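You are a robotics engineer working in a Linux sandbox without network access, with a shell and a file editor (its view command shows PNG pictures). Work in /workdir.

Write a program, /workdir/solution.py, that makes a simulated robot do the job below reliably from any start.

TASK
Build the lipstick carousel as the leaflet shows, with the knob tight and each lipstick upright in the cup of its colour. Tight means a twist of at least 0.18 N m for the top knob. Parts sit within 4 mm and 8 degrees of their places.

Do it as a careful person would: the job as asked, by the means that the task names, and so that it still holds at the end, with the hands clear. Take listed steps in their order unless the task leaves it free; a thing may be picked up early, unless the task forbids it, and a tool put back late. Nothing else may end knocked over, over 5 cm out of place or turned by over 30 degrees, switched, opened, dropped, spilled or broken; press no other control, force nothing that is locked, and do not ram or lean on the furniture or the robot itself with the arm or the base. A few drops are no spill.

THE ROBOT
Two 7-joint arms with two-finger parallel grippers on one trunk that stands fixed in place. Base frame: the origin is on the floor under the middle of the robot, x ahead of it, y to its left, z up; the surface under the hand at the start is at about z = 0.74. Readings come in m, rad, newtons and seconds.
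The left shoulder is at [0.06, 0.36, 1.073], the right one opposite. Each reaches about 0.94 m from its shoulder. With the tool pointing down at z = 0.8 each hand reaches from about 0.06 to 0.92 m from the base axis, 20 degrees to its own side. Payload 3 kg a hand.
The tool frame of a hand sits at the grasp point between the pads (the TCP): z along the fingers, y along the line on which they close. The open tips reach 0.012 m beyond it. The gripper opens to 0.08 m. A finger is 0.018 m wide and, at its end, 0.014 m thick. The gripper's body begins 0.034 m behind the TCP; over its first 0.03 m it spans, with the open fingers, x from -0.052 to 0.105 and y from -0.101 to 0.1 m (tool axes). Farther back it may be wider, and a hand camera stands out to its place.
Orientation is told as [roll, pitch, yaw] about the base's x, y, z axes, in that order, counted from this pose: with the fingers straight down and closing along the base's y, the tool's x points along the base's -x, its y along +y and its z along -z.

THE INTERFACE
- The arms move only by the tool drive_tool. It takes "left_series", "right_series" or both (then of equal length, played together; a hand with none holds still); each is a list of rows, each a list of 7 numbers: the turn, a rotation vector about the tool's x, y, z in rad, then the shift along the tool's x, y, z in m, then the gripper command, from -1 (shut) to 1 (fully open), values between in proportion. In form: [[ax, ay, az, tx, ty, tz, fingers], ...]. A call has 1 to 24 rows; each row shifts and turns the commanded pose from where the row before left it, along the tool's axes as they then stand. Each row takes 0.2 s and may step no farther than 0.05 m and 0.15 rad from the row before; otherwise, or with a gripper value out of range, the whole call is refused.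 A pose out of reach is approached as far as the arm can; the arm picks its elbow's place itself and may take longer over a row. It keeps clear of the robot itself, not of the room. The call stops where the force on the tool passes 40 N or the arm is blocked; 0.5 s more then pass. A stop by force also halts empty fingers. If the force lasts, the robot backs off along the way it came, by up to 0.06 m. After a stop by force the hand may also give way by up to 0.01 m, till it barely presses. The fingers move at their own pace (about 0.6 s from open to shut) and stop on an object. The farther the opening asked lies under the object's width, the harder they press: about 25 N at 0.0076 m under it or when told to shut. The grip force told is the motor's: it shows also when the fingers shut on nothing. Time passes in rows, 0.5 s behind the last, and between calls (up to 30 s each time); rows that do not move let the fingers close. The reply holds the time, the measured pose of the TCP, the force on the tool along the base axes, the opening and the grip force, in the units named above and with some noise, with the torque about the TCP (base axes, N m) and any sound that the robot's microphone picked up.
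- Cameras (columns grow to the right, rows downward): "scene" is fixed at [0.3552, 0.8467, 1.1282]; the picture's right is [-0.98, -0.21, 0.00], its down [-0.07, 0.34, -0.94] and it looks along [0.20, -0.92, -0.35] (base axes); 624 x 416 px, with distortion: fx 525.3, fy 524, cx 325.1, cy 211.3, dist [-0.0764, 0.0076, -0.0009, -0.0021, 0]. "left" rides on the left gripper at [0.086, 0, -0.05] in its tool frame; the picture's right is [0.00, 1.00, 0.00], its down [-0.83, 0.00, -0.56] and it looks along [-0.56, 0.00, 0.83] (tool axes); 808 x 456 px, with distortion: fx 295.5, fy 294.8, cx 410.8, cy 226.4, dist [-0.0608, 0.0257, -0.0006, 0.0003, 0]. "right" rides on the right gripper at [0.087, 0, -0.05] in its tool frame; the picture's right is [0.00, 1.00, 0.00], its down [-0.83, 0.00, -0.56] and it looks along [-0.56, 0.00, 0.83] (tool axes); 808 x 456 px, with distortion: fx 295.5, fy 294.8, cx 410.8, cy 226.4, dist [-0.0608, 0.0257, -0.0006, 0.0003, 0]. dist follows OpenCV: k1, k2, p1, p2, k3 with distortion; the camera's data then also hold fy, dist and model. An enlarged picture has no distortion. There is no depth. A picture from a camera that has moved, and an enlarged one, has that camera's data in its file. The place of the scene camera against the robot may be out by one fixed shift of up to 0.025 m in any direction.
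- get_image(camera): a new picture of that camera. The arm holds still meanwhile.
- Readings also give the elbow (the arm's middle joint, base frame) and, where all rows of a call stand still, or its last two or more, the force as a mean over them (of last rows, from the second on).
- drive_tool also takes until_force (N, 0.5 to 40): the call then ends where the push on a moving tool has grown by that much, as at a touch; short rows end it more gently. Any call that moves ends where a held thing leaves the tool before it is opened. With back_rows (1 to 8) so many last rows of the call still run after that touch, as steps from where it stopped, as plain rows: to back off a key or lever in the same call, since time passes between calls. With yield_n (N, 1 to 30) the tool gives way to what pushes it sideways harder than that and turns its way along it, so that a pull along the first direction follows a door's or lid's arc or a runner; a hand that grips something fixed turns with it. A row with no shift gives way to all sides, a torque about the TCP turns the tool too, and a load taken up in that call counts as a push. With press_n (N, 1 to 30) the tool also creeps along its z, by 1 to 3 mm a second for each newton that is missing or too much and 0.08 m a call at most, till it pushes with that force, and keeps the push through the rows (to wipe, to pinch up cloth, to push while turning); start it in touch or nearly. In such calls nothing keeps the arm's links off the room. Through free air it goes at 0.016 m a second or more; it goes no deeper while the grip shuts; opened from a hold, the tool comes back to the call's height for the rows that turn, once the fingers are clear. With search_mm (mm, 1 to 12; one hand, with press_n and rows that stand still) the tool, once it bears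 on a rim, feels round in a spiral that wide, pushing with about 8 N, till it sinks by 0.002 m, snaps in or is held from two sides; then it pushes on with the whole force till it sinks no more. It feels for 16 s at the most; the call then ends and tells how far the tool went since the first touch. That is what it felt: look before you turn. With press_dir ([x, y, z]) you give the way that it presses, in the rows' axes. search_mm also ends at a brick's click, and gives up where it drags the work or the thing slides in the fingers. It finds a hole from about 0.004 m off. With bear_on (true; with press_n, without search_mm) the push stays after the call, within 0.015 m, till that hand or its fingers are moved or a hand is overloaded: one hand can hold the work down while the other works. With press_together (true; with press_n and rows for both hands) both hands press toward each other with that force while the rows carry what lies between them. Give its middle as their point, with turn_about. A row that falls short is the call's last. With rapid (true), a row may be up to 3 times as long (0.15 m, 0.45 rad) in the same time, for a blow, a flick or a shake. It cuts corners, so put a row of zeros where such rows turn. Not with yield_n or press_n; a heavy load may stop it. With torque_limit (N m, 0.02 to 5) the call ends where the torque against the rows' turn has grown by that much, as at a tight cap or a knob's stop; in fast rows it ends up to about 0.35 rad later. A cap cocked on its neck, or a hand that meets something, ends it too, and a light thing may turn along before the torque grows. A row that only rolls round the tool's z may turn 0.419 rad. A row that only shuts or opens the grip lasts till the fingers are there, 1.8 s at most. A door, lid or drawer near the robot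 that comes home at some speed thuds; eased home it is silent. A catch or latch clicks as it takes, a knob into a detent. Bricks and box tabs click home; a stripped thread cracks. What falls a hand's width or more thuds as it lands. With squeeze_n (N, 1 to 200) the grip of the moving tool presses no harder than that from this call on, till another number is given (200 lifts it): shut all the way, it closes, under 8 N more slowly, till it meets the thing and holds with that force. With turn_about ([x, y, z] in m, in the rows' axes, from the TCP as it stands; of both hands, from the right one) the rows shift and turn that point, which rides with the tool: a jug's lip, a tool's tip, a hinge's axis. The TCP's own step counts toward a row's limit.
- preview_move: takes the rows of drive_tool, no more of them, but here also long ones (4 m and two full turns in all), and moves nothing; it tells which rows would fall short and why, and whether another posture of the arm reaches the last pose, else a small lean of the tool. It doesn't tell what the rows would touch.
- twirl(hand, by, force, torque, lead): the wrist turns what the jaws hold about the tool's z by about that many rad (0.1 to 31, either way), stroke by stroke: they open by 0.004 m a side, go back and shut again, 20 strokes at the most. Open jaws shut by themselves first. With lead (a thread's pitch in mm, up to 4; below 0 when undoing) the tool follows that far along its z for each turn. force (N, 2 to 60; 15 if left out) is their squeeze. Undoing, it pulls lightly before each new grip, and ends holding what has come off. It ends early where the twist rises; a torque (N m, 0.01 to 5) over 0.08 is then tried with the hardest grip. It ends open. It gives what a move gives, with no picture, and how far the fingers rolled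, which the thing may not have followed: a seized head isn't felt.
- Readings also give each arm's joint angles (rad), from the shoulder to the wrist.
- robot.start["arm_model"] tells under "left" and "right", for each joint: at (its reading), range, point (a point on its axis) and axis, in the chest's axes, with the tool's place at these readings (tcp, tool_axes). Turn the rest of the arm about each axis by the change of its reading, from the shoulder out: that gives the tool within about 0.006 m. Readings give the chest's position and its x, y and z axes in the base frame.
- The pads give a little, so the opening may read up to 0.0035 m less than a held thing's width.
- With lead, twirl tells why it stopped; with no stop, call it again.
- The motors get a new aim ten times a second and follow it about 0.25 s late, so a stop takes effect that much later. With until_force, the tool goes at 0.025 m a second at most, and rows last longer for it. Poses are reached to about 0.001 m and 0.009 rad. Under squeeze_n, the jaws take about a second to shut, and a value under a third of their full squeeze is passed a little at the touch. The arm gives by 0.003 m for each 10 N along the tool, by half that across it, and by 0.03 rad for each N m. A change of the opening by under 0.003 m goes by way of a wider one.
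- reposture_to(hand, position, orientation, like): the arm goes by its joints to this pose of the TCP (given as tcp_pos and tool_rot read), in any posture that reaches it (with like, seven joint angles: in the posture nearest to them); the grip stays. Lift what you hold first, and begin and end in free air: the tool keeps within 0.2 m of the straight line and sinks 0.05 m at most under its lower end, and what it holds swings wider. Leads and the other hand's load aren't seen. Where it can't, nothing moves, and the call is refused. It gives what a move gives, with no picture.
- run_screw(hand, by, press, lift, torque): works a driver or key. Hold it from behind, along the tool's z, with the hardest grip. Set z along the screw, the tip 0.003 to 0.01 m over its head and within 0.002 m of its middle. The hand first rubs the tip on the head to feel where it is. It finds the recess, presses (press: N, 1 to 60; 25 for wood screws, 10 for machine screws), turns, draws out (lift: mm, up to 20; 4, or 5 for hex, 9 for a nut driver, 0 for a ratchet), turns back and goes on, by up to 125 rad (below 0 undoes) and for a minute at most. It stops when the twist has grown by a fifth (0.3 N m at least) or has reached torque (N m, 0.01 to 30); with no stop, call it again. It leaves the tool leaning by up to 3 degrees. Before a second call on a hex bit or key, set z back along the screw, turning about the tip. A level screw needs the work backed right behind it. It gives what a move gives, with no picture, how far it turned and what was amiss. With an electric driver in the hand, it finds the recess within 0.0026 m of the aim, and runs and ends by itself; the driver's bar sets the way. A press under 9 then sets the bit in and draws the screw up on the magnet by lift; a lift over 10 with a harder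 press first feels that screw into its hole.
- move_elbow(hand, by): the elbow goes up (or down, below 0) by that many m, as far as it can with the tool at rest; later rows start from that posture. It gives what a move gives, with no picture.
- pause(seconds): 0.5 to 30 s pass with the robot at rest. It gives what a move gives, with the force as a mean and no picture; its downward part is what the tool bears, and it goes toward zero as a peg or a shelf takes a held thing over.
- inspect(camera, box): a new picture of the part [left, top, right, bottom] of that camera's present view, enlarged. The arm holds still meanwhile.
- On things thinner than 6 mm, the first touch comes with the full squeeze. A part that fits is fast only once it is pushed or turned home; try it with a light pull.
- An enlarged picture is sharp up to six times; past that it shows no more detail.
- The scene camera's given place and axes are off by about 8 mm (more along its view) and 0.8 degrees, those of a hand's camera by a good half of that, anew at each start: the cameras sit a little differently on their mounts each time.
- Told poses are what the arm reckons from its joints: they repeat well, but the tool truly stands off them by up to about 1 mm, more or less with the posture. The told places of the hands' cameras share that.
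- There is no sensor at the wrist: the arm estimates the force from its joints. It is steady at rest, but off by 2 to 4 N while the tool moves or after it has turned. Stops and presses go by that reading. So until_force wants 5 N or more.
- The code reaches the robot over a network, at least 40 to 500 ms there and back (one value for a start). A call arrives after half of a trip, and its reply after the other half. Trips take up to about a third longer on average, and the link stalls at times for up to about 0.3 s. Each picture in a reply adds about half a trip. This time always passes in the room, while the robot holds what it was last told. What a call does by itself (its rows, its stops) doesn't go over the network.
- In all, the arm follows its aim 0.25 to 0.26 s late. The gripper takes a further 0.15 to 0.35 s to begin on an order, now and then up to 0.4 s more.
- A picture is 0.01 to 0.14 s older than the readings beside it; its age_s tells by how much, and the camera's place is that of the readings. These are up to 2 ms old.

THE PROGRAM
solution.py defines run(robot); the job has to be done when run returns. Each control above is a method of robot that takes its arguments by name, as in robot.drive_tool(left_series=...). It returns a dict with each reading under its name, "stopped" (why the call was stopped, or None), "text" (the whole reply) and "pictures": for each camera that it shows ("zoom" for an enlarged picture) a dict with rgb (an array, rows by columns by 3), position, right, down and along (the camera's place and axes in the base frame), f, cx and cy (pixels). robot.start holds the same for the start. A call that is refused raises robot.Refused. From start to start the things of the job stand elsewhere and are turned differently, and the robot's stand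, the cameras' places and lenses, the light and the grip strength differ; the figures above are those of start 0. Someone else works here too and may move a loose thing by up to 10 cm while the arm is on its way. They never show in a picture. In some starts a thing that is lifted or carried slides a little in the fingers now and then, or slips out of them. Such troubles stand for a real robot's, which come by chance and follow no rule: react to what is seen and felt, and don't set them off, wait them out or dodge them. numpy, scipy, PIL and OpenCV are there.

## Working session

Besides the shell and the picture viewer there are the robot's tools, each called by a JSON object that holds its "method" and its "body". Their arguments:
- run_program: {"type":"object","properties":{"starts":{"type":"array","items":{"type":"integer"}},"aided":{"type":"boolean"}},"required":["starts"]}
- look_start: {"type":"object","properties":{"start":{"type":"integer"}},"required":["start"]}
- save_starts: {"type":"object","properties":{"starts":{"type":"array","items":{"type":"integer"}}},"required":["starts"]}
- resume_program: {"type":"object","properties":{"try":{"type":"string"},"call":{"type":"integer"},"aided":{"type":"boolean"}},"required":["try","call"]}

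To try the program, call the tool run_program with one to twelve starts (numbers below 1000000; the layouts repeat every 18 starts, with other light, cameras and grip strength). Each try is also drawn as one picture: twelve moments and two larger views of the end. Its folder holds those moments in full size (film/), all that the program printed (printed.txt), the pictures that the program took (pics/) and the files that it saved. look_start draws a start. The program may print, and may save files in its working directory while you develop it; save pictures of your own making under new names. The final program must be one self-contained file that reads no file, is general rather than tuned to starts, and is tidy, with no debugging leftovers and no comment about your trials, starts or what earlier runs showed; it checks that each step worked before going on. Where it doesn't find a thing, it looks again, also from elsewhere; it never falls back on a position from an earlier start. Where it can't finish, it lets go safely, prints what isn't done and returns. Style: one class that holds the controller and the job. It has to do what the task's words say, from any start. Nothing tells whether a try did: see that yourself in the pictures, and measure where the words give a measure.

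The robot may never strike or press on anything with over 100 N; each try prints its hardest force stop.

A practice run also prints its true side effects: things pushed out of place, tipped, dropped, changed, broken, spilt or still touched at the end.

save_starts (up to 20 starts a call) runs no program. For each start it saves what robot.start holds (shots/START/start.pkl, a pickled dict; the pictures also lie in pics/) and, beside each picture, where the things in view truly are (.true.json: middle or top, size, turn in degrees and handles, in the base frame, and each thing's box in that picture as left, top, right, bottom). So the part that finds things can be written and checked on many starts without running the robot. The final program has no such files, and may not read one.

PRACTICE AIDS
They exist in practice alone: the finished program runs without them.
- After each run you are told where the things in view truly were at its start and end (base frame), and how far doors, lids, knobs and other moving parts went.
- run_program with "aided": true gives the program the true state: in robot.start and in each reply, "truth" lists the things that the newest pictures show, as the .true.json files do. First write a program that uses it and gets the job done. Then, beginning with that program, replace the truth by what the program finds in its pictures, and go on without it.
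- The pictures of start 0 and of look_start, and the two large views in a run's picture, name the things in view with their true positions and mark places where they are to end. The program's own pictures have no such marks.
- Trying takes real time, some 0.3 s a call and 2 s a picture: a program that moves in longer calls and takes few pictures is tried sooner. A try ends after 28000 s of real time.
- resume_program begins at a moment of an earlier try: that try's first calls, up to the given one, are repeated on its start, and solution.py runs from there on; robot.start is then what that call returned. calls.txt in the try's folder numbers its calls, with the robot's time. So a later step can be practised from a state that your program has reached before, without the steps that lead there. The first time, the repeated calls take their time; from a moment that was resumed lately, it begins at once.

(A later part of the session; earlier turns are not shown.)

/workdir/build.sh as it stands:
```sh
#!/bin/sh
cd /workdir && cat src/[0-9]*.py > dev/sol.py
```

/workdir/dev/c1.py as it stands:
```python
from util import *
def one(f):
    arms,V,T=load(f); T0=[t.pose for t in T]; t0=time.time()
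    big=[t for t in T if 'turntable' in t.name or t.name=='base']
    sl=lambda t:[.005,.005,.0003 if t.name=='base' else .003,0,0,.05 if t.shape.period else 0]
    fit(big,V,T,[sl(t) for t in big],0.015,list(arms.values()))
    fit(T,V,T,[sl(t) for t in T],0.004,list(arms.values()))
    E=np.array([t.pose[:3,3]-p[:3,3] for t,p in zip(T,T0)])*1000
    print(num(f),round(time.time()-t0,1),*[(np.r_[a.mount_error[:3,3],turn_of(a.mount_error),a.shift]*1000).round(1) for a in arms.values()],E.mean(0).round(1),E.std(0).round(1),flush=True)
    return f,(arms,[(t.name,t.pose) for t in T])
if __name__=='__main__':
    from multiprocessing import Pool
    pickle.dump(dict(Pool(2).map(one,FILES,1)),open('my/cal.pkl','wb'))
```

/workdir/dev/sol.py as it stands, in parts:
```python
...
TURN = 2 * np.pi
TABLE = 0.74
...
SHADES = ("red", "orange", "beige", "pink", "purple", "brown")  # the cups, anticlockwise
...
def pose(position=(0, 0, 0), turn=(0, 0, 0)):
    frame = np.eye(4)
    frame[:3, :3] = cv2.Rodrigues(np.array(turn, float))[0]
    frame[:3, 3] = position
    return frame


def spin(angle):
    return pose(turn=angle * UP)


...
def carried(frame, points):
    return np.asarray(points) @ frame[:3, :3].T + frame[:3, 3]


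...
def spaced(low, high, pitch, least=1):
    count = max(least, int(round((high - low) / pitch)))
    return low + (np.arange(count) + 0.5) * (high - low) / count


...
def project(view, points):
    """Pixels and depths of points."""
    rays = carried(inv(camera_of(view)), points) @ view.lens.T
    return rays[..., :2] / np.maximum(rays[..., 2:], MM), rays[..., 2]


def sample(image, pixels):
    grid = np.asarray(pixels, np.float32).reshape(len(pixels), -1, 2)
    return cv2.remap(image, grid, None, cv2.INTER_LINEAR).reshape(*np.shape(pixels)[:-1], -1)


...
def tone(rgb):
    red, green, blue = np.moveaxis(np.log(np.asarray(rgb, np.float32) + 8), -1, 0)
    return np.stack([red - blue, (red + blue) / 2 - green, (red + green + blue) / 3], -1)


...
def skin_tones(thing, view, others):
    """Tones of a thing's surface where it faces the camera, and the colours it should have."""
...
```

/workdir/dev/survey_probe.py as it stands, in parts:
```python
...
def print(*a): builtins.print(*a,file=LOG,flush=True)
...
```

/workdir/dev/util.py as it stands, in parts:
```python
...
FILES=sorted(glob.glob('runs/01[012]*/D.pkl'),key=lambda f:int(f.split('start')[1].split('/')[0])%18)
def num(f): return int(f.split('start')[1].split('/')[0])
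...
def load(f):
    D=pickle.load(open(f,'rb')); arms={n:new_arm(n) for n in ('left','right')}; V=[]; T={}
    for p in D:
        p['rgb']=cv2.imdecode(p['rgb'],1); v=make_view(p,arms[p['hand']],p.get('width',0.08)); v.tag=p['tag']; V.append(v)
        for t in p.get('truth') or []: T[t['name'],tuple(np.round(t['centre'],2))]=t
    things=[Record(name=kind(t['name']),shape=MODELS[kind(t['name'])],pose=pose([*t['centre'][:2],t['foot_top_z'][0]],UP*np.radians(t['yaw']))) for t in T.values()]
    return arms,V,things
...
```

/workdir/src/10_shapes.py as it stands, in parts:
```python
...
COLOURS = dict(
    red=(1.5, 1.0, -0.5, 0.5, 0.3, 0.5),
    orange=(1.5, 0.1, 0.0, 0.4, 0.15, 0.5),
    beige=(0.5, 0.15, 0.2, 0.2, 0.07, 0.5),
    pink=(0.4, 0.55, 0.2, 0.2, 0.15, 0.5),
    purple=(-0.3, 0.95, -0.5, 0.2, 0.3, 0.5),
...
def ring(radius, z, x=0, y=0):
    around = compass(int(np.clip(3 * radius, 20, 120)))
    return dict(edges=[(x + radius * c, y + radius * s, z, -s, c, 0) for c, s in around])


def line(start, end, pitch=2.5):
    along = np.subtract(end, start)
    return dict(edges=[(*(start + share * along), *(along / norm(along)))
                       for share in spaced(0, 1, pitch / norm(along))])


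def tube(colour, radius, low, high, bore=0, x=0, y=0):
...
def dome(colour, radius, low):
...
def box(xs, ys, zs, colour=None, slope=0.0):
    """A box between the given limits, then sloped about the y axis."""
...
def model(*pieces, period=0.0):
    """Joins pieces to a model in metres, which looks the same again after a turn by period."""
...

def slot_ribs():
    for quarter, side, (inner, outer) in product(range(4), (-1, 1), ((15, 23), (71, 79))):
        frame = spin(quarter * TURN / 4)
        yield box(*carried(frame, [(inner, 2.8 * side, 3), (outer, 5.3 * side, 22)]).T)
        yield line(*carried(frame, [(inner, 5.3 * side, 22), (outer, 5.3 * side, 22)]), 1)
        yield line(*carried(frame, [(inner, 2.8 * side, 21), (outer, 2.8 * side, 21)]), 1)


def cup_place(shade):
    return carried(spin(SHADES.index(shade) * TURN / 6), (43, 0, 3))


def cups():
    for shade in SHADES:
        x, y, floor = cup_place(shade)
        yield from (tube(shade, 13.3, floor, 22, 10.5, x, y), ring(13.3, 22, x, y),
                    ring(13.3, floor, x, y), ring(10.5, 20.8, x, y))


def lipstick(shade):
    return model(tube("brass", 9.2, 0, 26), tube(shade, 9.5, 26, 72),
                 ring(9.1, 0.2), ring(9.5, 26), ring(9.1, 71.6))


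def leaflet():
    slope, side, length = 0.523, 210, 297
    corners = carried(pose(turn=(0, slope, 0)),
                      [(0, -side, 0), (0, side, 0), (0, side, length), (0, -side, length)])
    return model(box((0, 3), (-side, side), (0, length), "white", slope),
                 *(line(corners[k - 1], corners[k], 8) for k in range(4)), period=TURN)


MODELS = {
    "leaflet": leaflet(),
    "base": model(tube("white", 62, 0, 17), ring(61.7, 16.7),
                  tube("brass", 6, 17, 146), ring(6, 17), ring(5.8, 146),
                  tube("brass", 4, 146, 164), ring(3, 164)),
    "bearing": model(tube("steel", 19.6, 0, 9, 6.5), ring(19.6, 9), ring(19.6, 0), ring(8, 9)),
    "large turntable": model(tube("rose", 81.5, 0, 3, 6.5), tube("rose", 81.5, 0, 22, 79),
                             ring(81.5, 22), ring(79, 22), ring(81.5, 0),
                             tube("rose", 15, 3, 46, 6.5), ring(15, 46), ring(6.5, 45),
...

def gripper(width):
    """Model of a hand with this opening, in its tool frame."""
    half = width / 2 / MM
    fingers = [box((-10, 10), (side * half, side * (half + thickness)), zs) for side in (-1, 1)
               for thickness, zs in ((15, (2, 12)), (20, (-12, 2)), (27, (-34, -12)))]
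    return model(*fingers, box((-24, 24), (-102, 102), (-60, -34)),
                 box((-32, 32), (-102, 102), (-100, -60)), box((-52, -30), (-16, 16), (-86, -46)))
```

View /workdir/my/a.png

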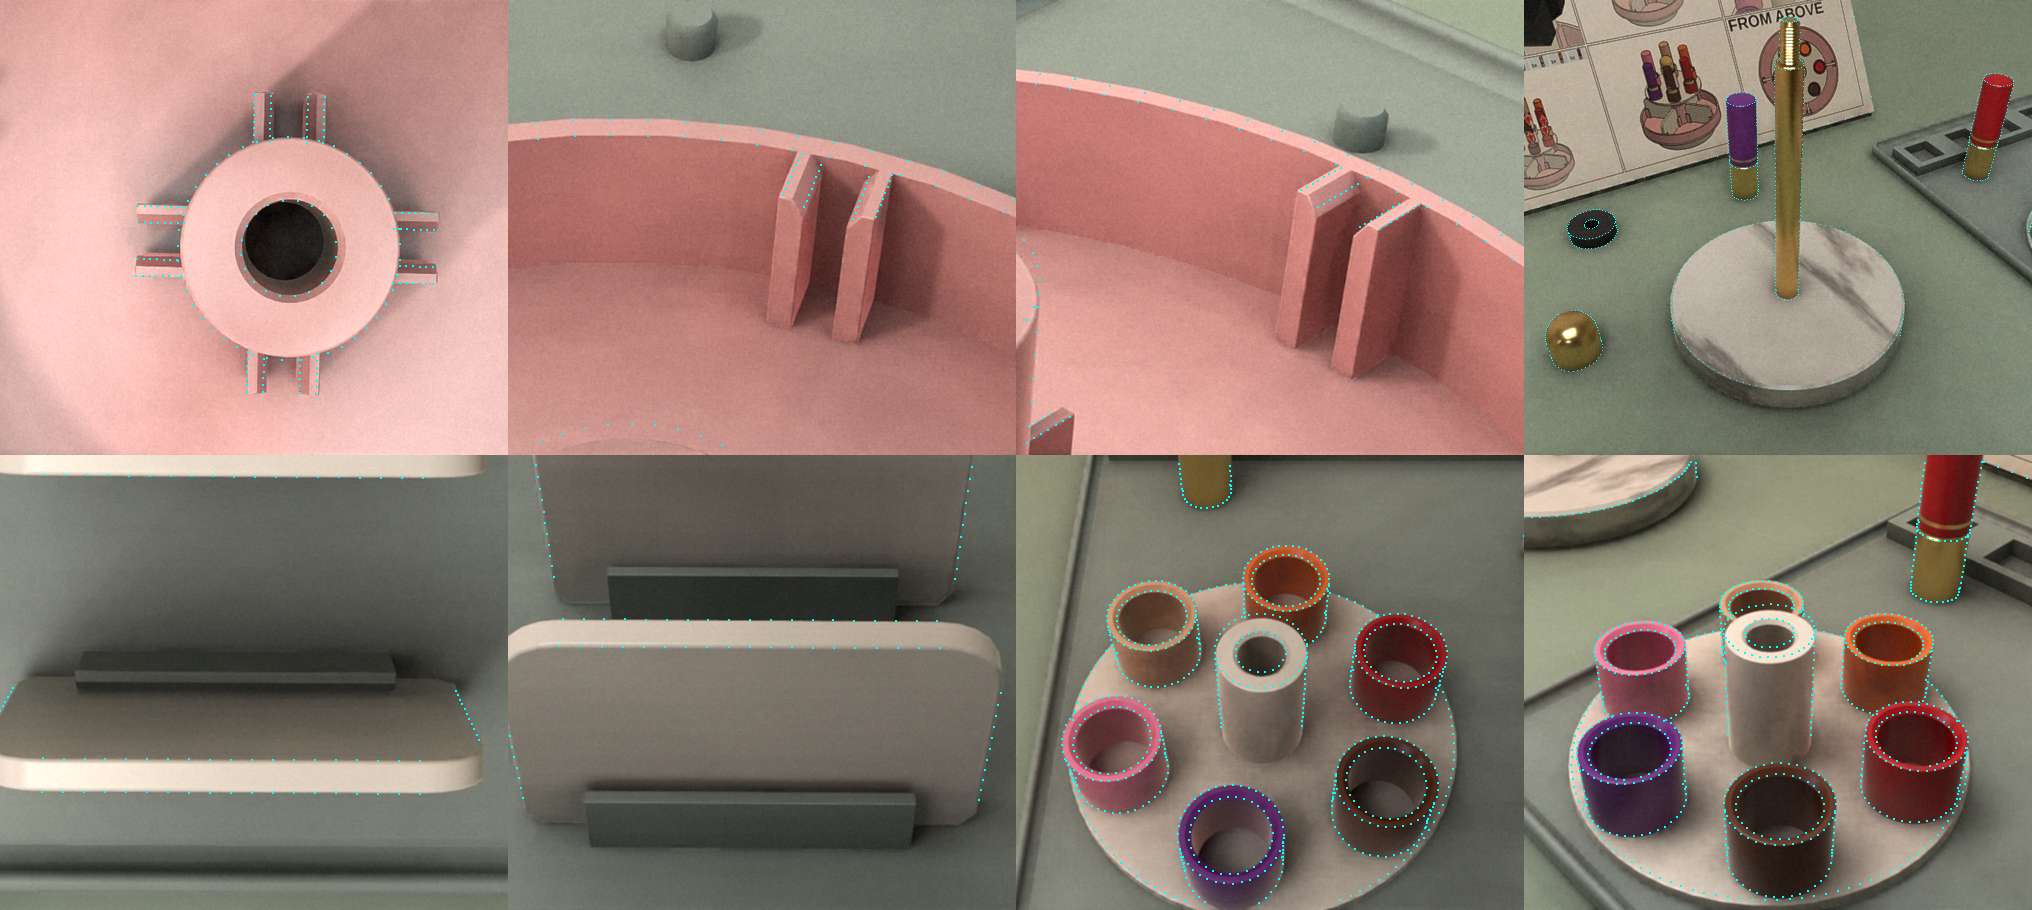

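```bash
cd /workdir && python3 - <<'E'
s=open('src/10_shapes.py').read()
a=s.index('def slot_ribs'); b=s.index('def gripper')
s=s[:a]+'''def slot_ribs():
    for quarter, side, (inner, outer) in product(range(4), (-1, 1), ((15, 23), (71, 79))):
        frame = spin(quarter * TURN / 4)
        yield box(*carried(frame, [(inner, 2.4 * side, 4), (outer, 5.5 * side, 23)]).T)
        yield line(*carried(frame, [(inner, 5.5 * side, 24), (outer, 5.5 * side, 24)]), 1)
        yield line(*carried(frame, [(inner, 2.4 * side, 22), (outer, 2.4 * side, 22)]), 1)


def cup_place(shade):
    return carried(spin(SHADES.index(shade) * TURN / 6), (43, 0, 4))


def cups():
    for shade in SHADES:
        x, y, floor = cup_place(shade)
        yield from (tube(shade, 13.2, floor, 24, 10.1, x, y), ring(13.25, 24, x, y),
                    ring(13.2, floor, x, y), ring(10.1, 22.4, x, y))


def lipstick(shade):
    return model(tube("brass", 9.25, 0, 26.5), tube(shade, 9.25, 26.5, 72),
                 ring(9.25, 0.3), ring(9.25, 26.6), ring(9.15, 71.1))


def leaflet():
    slope, side, foot, head = TURN / 12, 210, 6, 303
    corners = carried(pose(turn=(0, slope, 0)),
                      [(0, -side, foot), (0, side, foot), (0, side, head), (0, -side, head)])
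    return model(box((0, 3), (-side, side), (foot, head), "white", slope),
                 *(line(corners[k - 1], corners[k], 8) for k in range(4)), period=TURN)


MODELS = {
    "leaflet": leaflet(),
    "base": model(tube("white", 61.9, 0, 16.5), ring(61.9, 16.1),
                  tube("brass", 5.9, 16.5, 146.4), ring(5.9, 17.4), ring(5.9, 146.4),
                  tube("brass", 3.9, 146.4, 164), ring(3, 163.8)),
    "bearing": model(tube("steel", 19.8, 0, 9, 6.5), ring(19.85, 8.9), ring(19.8, 0), ring(8, 9)),
    "large turntable": model(tube("rose", 81.9, 0, 4, 6.5), tube("rose", 81.9, 0, 24, 78.8),
                             ring(81.9, 24), ring(78.8, 24), ring(81.9, 1),
                             tube("rose", 15, 4, 46, 6.5), ring(14.9, 46), ring(6.4, 45),
                             *slot_ribs(), period=TURN / 4),
    "divider": model(box((-31, 31), (-2, 2), (0, 42), "white"),
                     *(line((-23, y, 42), (23, y, 42)) for y in (-2, 2)),
                     *(line((x, y, 4), (x, y, 34)) for x in (-30.9, 30.9) for y in (-2, 2)),
                     period=TURN / 2),
    "sleeve": model(tube("brass", 11.8, 0, 22, 6.5), ring(11.8, 22), ring(11.9, 0), ring(8, 22)),
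    "small turntable": model(tube("white", 57.9, 0, 4, 6.5), ring(57.9, 3.9), *cups(),
                             tube("white", 12, 4, 42, 6.5), ring(11.9, 42), ring(6.4, 41.2),
                             period=TURN),
    "washer": model(tube("black", 14.8, 0, 8, 4.5), ring(14.9, 7.9), ring(14.7, 0.3),
                    ring(4.5, 7.8)),
    "knob": model(tube("brass", 13, 0, 11.8), dome("brass", 13, 11.8), ring(12.9, 0.2)),
    **{shade + " lipstick": lipstick(shade) for shade in SHADES},
}


'''+s[b:]
open('src/10_shapes.py','w').write(s)
E
./build.sh; python3 dev/c2.py | grep -v "^bearing\|^sleeve\|^washer\|^knob\|^divider" | cut -c1-420; python3 dev/c1.py | cut -c1-200 | head -8
cat > dev/c3.py <<'E'
from util import *
cal=pickle.load(open('my/cal.pkl','rb')); S={}
def table_tone(views):
    grid=np.array(list(product(spaced(.35,.85,.01),spaced(-.5,.5,.01),[TABLE])))
    L=[]
    for v in views:
        rgb=sample(v.rgb,project(v,grid)[0]); L.append(tone(rgb[rgb.min(1)>20]))
    t=np.vstack(L); m=t[:,1]
    h,e=np.histogram(m,np.arange(-.3,np.percentile(m,45),.01)); c=e[np.argmax(np.convolve(h,[1,2,1],'same'))]+.005
    return np.median(t[abs(m-c)<.02],0),[np.median(x[abs(x[:,1]-c)<.02,2]) for x in L],(abs(m-c)<.025).mean(),np.percentile(m,20)
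for f in FILES:
    arms,V,T=load(f); a,P=cal[f]
    for v in V: v.arm=a[v.arm.name]
    for t,(n,p) in zip(T,P): t.pose=p
    for arm in a.values():
        arm.table_tone,l,fr,pc=table_tone([v for v in V if v.arm is arm])
        if arm.name=='left': print(num(f),arm.table_tone,np.round(l,2),round(fr,2),round(pc,3))
    for t in T:
        for v in V:
            x,k=skin_tones(t,v,T)
            for c in set(k):
                if (k==c).sum()>2: S.setdefault((list(COLOURS)[c],t.name.split()[-1]),[]).append(x[k==c])
for k in sorted(S):
    x=np.vstack(S[k]); print(k,len(x),*[np.percentile(x[:,i],[5,16,50,84,95]).round(2) for i in range(3)])
E
python3 dev/c3.py
```

```text
[ 2.4 -1.4  0.1  1.6  6.4 -3.8 -0.6  1.1  1.3] [ 3.  -0.7 -5.7 -1.9 -3.2 -4.8 -0.1 -0.7 -1.7]
[('base', 740.2), ('divider', 745.2), ('divider', 745.3), ('divider', 744.8), ('divider', 744.8), ('red lip', 744.8), ('orange ', 739.9), ('beige l', 740.2), ('pink li', 740.0), ('purple ', 740.4), ('brown l', 740.3), ('bearing', 740.0), ('large t', 744.5), ('sleeve', 740.1), ('bearing', 739.6), ('small t', 745.5), ('washer', 740.0), ('knob', 739.8), ('leaflet', 740.4)]
[ 4.5  3.6  1.7 11.3  1.4 -0.3  0.3  1.   1. ] [-1.2  6.3  5.5  4.6 -0.3 -1.3  0.2 -0.7 -0.1]
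[('base', 739.8), ('divider', 744.5), ('divider', 744.3), ('divider', 744.2), ('divider', 744.2), ('red lip', 745.0), ('orange ', 739.4), ('beige l', 739.4), ('pink li', 740.5), ('purple ', 740.0), ('brown l', 739.5), ('bearing', 740.0), ('large t', 745.5), ('sleeve', 740.3), ('bearing', 739.6), ('small t', 744.8), ('washer', 739.6), ('knob', 739.7), ('leaflet', 745.7)]
base 3028 ring(3>2.98,163.8>163.58) w0.5 e0.10; ring(5.9>5.94,17.4>17.55) w0.7 e0.12; ring(5.9>5.82,146.4>146.49) w0.5 e0.18; ring(61.9>62.02,16.1>15.88) w0.9 e0.14; wall(3.9>3.74) w0.7 e0.16; wall(5.9>5.75) w0.8 e0.16; wall(61.9>61.80) w0.7 e0.24
base 1299 ring(3>2.97,163.8>163.72) w0.5 e0.06; ring(5.9>5.96,17.4>17.48) w0.7 e0.06; ring(5.9>5.90,146.4>146.44) w0.6 e0.13; ring(61.9>61.97,16.1>16.00) w0.9 e0.08; wall(3.9>3.94) w0.6 e0.09; wall(5.9>5.88) w0.7 e0.11; wall(61.9>61.83) w0.8 e0.22
large 7459 rib(2.4>2.36,22>22.02) w0.6 e0.15; rib(5.5>5.61,24>23.91) w0.6 e0.12; ring(6.4>6.33,45>45.26) w0.9 e0.10; ring(14.9>14.95,46>46.15) w0.7 e0.12; ring(78.8>78.77,24>24.04) w0.9 e0.13; ring(81.9>81.88,1>0.49) w0.7 e0.15; ring(81.9>81.97,24>24.06) w0.9 e0.14; wall(15>15.01) w0.6 e0.18; wall(81.9>81.92) w0.9 e0.12
large 3472 rib(2.4>2.35,22>22.09) w0.7 e0.11; rib(5.5>5.51,24>24.02) w0.7 e0.08; ring(6.4>6.47,45>45.12) w1.0 e0.06; ring(14.9>14.88,46>45.92) w0.7 e0.07; ring(78.8>78.74,24>24.18) w0.9 e0.07; ring(81.9>81.83,1>0.61) w0.6 e0.14; ring(81.9>81.82,24>24.02) w0.9 e0.07; wall(15>15.02) w0.7 e0.09; wall(81.9>81.89) w0.9 e0.10
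small 8208 cupring(10.1>10.11,22.4>22.40) w0.8 e0.11; cupring(13.2>13.03,4>4.10) w0.7 e0.15; cupring(13.25>13.32,24>23.87) w0.8 e0.12; cupwall(13.2>13.06) w0.7 e0.19; pitch(0>0.05) w0.8 e0.13; ring(6.4>6.40,41.2>41.17) w0.9 e0.08; ring(11.9>12.04,42>41.95) w0.8 e0.09; ring(57.9>58.01,3.9>3.85) w0.8 e0.09; wall(12>12.12) w0.6 e0.12
small 5288 cupring(10.1>10.14,22.4>22.35) w0.8 e0.08; cupring(13.2>13.25,4>4.24) w0.7 e0.12; cupring(13.25>13.31,24>23.85) w0.8 e0.10; cupwall(13.2>13.14) w0.8 e0.15; pitch(0>-0.02) w0.8 e0.10; ring(6.4>6.43,41.2>41.10) w1.0 e0.08; ring(11.9>11.95,42>41.93) w0.9 e0.06; ring(57.9>57.89,3.9>3.88) w0.8 e0.07; wall(12>11.83) w0.7 e0.21
lipstick 4904 ring(9.15>9.19,71.1>70.84) w0.7 e0.17; ring(9.25>9.32,0.3>0.33) w0.6 e0.17; ring(9.25>9.29,26.6>26.67) w0.5 e0.18; wall(9.25>9.20) w0.7 e0.16
lipstick 2014 ring(9.15>9.21,71.1>70.85) w0.7 e0.11; ring(9.25>9.34,0.3>0.11) w0.5 e0.17; ring(9.25>9.39,26.6>26.98) w0.6 e0.12; wall(9.25>9.28) w0.7 e0.09
109 2.2 [ 5.2 -0.  -4.6 -2.1  6.9  9.6  1.6  0.8  1.1] [ 2.2 -2.5 -1.7  8.4 -0.7 -4.9 -1.1 -0.8  0.8] [-0.8  0.   0.1] [0.4 0.3 0.4]
108 2.3 [ 6.7  5.8 -5.2  0.2  0.9 -3.3 -0.2  1.7  0.2] [  5.9  -0.9 -13.   -2.7   1.2   1.7   0.1  -1.1   1.1] [ 0.2 -1.2 -0.3] [0.3 0.2 0.4]
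2 2.0 [ 3.2 -5.6 -6.5  2.   7.8  4.5  0.3 -0.4  0.1] [-4.2 -0.3 -4.9 -1.7 -0.7 -5.1 -0.1  0.2  0.1] [-0.6  0.4  0.1] [0.3 0.3 0.3]
111 2.2 [-1.5  0.8  2.4 -5.5 -3.8  3.2  0.9 -0.8  1. ] [-0.6  1.2 -4.2  6.3 -0.2  0.9 -0.9  0.4 -0.3] [ 0.   0.8 -0. ] [0.3 0.4 0.2]
4 2.3 [-0.7  4.7  2.9  0.2 -6.4 -3.  -0.3  1.4  0.1] [-1.3 -2.2 -5.8 -5.4  1.2  5.2  0.3 -0.9  0.2] [ 0.2 -0.9  0.3] [0.3 0.4 0.4]
113 2.3 [ 1.2 -0.8 -2.  -6.8  3.5  7.8  1.1 -0.4  0.5] [-1.5  1.2  0.1 -9.4  1.6  4.2 -0.8 -0.  -0.5] [-0.6  0.8 -0.2] [0.3 0.3 0.2]
114 2.0 [-3.   4.1  3.7  1.1  4.4 -4.7 -0.2 -0.6  1. ] [-0.3 -3.5 -9.  -7.5 -0.3 -3.2  0.1  0.1 -0.4] [ 0.2  0.9 -0. ] [0.3 0.3 0.3]
7 2.1 [ 3.   0.4 -2.  -5.1 -5.6 -3.3  1.4 -0.5 -2.5] [-3.  -1.6  0.5 -5.   1.4  3.4 -0.9  0.3  0.2] [-1.   0.4  0.6] [0.4 0.6 0.9]
108 [ 0.059 -0.092  4.832] [4.83 4.82 4.69 4.86 4.85 4.91] 0.47 -0.093
109 [ 0.097 -0.057  4.772] [4.76 4.79 4.79 4.76 4.73 4.8 ] 0.49 -0.059
2 [ 0.073 -0.076  4.608] [4.62 4.68 4.58 4.6  4.58 4.55] 0.44 -0.078
111 [ 0.136 -0.105  4.692] [4.74 4.62 4.67 4.69 4.75 4.83] 0.48 -0.108
4 [ 0.057 -0.11   4.848] [4.94 4.83 4.85 4.77 4.83 4.97] 0.49 -0.112
113 [ 0.037 -0.113  4.966] [4.94 4.98 4.92 4.97 4.95 5.05] 0.46 -0.115
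114 [ 0.185 -0.108  4.758] [4.65 4.71 4.7  4.79 4.83 4.77] 0.54 -0.111
7 [ 0.084 -0.093  4.928] [4.97 4.88 4.97 4.82 4.97 4.98] 0.49 -0.096
115 [ 0.07  -0.093  4.735] [4.66 4.78 4.72 4.7  4.78 4.74] 0.49 -0.095
116 [ 0.073 -0.099  5.148] [5.21 5.15 5.15 5.07 5.14 5.22] 0.54 -0.101
117 [ 0.106 -0.117  4.782] [4.84 4.78 4.67 4.75 4.73 4.89] 0.45 -0.119
118 [-0.021 -0.089  4.656] [4.66 4.59 4.69 4.63 4.71 4.67] 0.52 -0.091
119 [ 0.131 -0.081  4.839] [4.79 4.8  4.84 4.87 4.79 4.92] 0.5 -0.083
120 [ 0.152 -0.094  4.684] [4.72 4.64 4.65 4.64 4.82 4.78] 0.49 -0.097
121 [ 0.099 -0.091  4.858] [4.81 4.89 4.76 4.91 4.88 4.87] 0.46 -0.092
14 [ 0.086 -0.111  4.84 ] [4.67 4.82 4.86 4.97 4.79 4.89] 0.48 -0.114
1005 [-0.079 -0.077  4.811] [4.68 4.81 4.79 4.8  4.82 4.86] 0.5 -0.079
124 [ 0.07  -0.102  5.005] [4.95 5.03 4.96 4.98 5.   5.07] 0.49 -0.105
125 [ 0.151 -0.097  4.974] [4.96 4.97 4.96 4.96 5.03 5.  ] 0.51 -0.1
('beige', 'lipstick') 2289 [0.27 0.33 0.4  0.44 0.46] [0.07 0.08 0.1  0.11 0.12] [-0.42 -0.24  0.05  0.22  0.3 ]
('beige', 'turntable') 1930 [0.24 0.29 0.35 0.41 0.48] [0.09 0.1  0.11 0.13 0.14] [-0.6  -0.35 -0.04  0.15  0.25]
('black', 'washer') 55 [-0.07 -0.05 -0.01  0.    0.02] [-0.02  0.01  0.11  0.14  0.15] [-1.75 -1.4  -0.94 -0.59 -0.35]
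('brass', 'base') 5536 [0.26 0.37 0.57 0.68 0.77] [-0.13 -0.09 -0.03  0.02  0.05] [-0.66 -0.46 -0.23 -0.03  0.09]
('brass', 'lipstick') 2806 [0.3  0.39 0.57 0.64 0.66] [-0.15 -0.14 -0.11 -0.06 -0.04] [-0.77 -0.66 -0.52 -0.4  -0.29]
('brass', 'sleeve') 1877 [0.16 0.4  0.56 0.64 0.71] [-0.14 -0.1  -0.03 -0.    0.03] [-0.72 -0.57 -0.33 -0.04  0.48]
('brown', 'lipstick') 2384 [0.24 0.42 0.64 0.76 0.83] [0.07 0.11 0.18 0.21 0.22] [-1.18 -1.05 -0.79 -0.6  -0.4 ]
('brown', 'turntable') 1815 [0.15 0.24 0.39 0.57 0.68] [0.11 0.14 0.17 0.2  0.22] [-1.28 -1.09 -0.81 -0.53 -0.36]
('orange', 'lipstick') 2182 [0.65 0.86 1.2  1.31 1.35] [0.08 0.09 0.12 0.15 0.18] [-0.65 -0.52 -0.24 -0.03  0.14]
('orange', 'turntable') 1731 [0.48 0.65 0.85 1.02 1.16] [0.13 0.15 0.17 0.19 0.21] [-0.84 -0.65 -0.29 -0.1   0.02]
('pink', 'lipstick') 2155 [0.21 0.27 0.32 0.35 0.38] [0.31 0.38 0.47 0.5  0.51] [-0.4  -0.24  0.06  0.25  0.33]
('pink', 'turntable') 1982 [0.19 0.23 0.28 0.32 0.36] [0.27 0.34 0.41 0.45 0.48] [-0.49 -0.3  -0.03  0.14  0.23]
('purple', 'lipstick') 2255 [-0.21 -0.19 -0.16 -0.1  -0.06] [0.34 0.51 0.75 0.86 0.91] [-0.89 -0.74 -0.43 -0.27 -0.13]
('purple', 'turntable') 1879 [-0.17 -0.15 -0.12 -0.06  0.02] [0.29 0.39 0.56 0.71 0.78] [-0.95 -0.78 -0.54 -0.32 -0.18]
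('red', 'lipstick') 2043 [0.55 0.82 1.19 1.32 1.4 ] [0.34 0.48 0.76 0.89 0.97] [-1.08 -0.96 -0.72 -0.48 -0.22]
('red', 'turntable') 1630 [0.37 0.55 0.79 1.03 1.17] [0.24 0.36 0.5  0.65 0.74] [-1.14 -0.94 -0.68 -0.39 -0.22]
('rose', 'turntable') 4966 [0.15 0.18 0.22 0.29 0.4 ] [0.17 0.19 0.21 0.24 0.3 ] [-0.54 -0.16  0.23  0.37  0.48]
('steel', 'bearing') 3746 [-0.09 -0.04  0.01  0.08  0.18] [-0.    0.04  0.09  0.1   0.11] [-0.74 -0.47 -0.13  0.26  0.59]
('white', 'base') 2294 [0.   0.02 0.04 0.06 0.09] [0.03 0.06 0.09 0.1  0.1 ] [-0.63 -0.26  0.28  0.41  0.46]
('white', 'divider') 2154 [-0.04 -0.01  0.04  0.08  0.11] [0.04 0.05 0.07 0.08 0.09] [-0.82 -0.65 -0.34 -0.12  0.03]
('white', 'turntable') 2659 [0.02 0.04 0.07 0.15 0.22] [0.08 0.09 0.1  0.12 0.15] [-0.44 -0.25  0.17  0.47  0.57]
```

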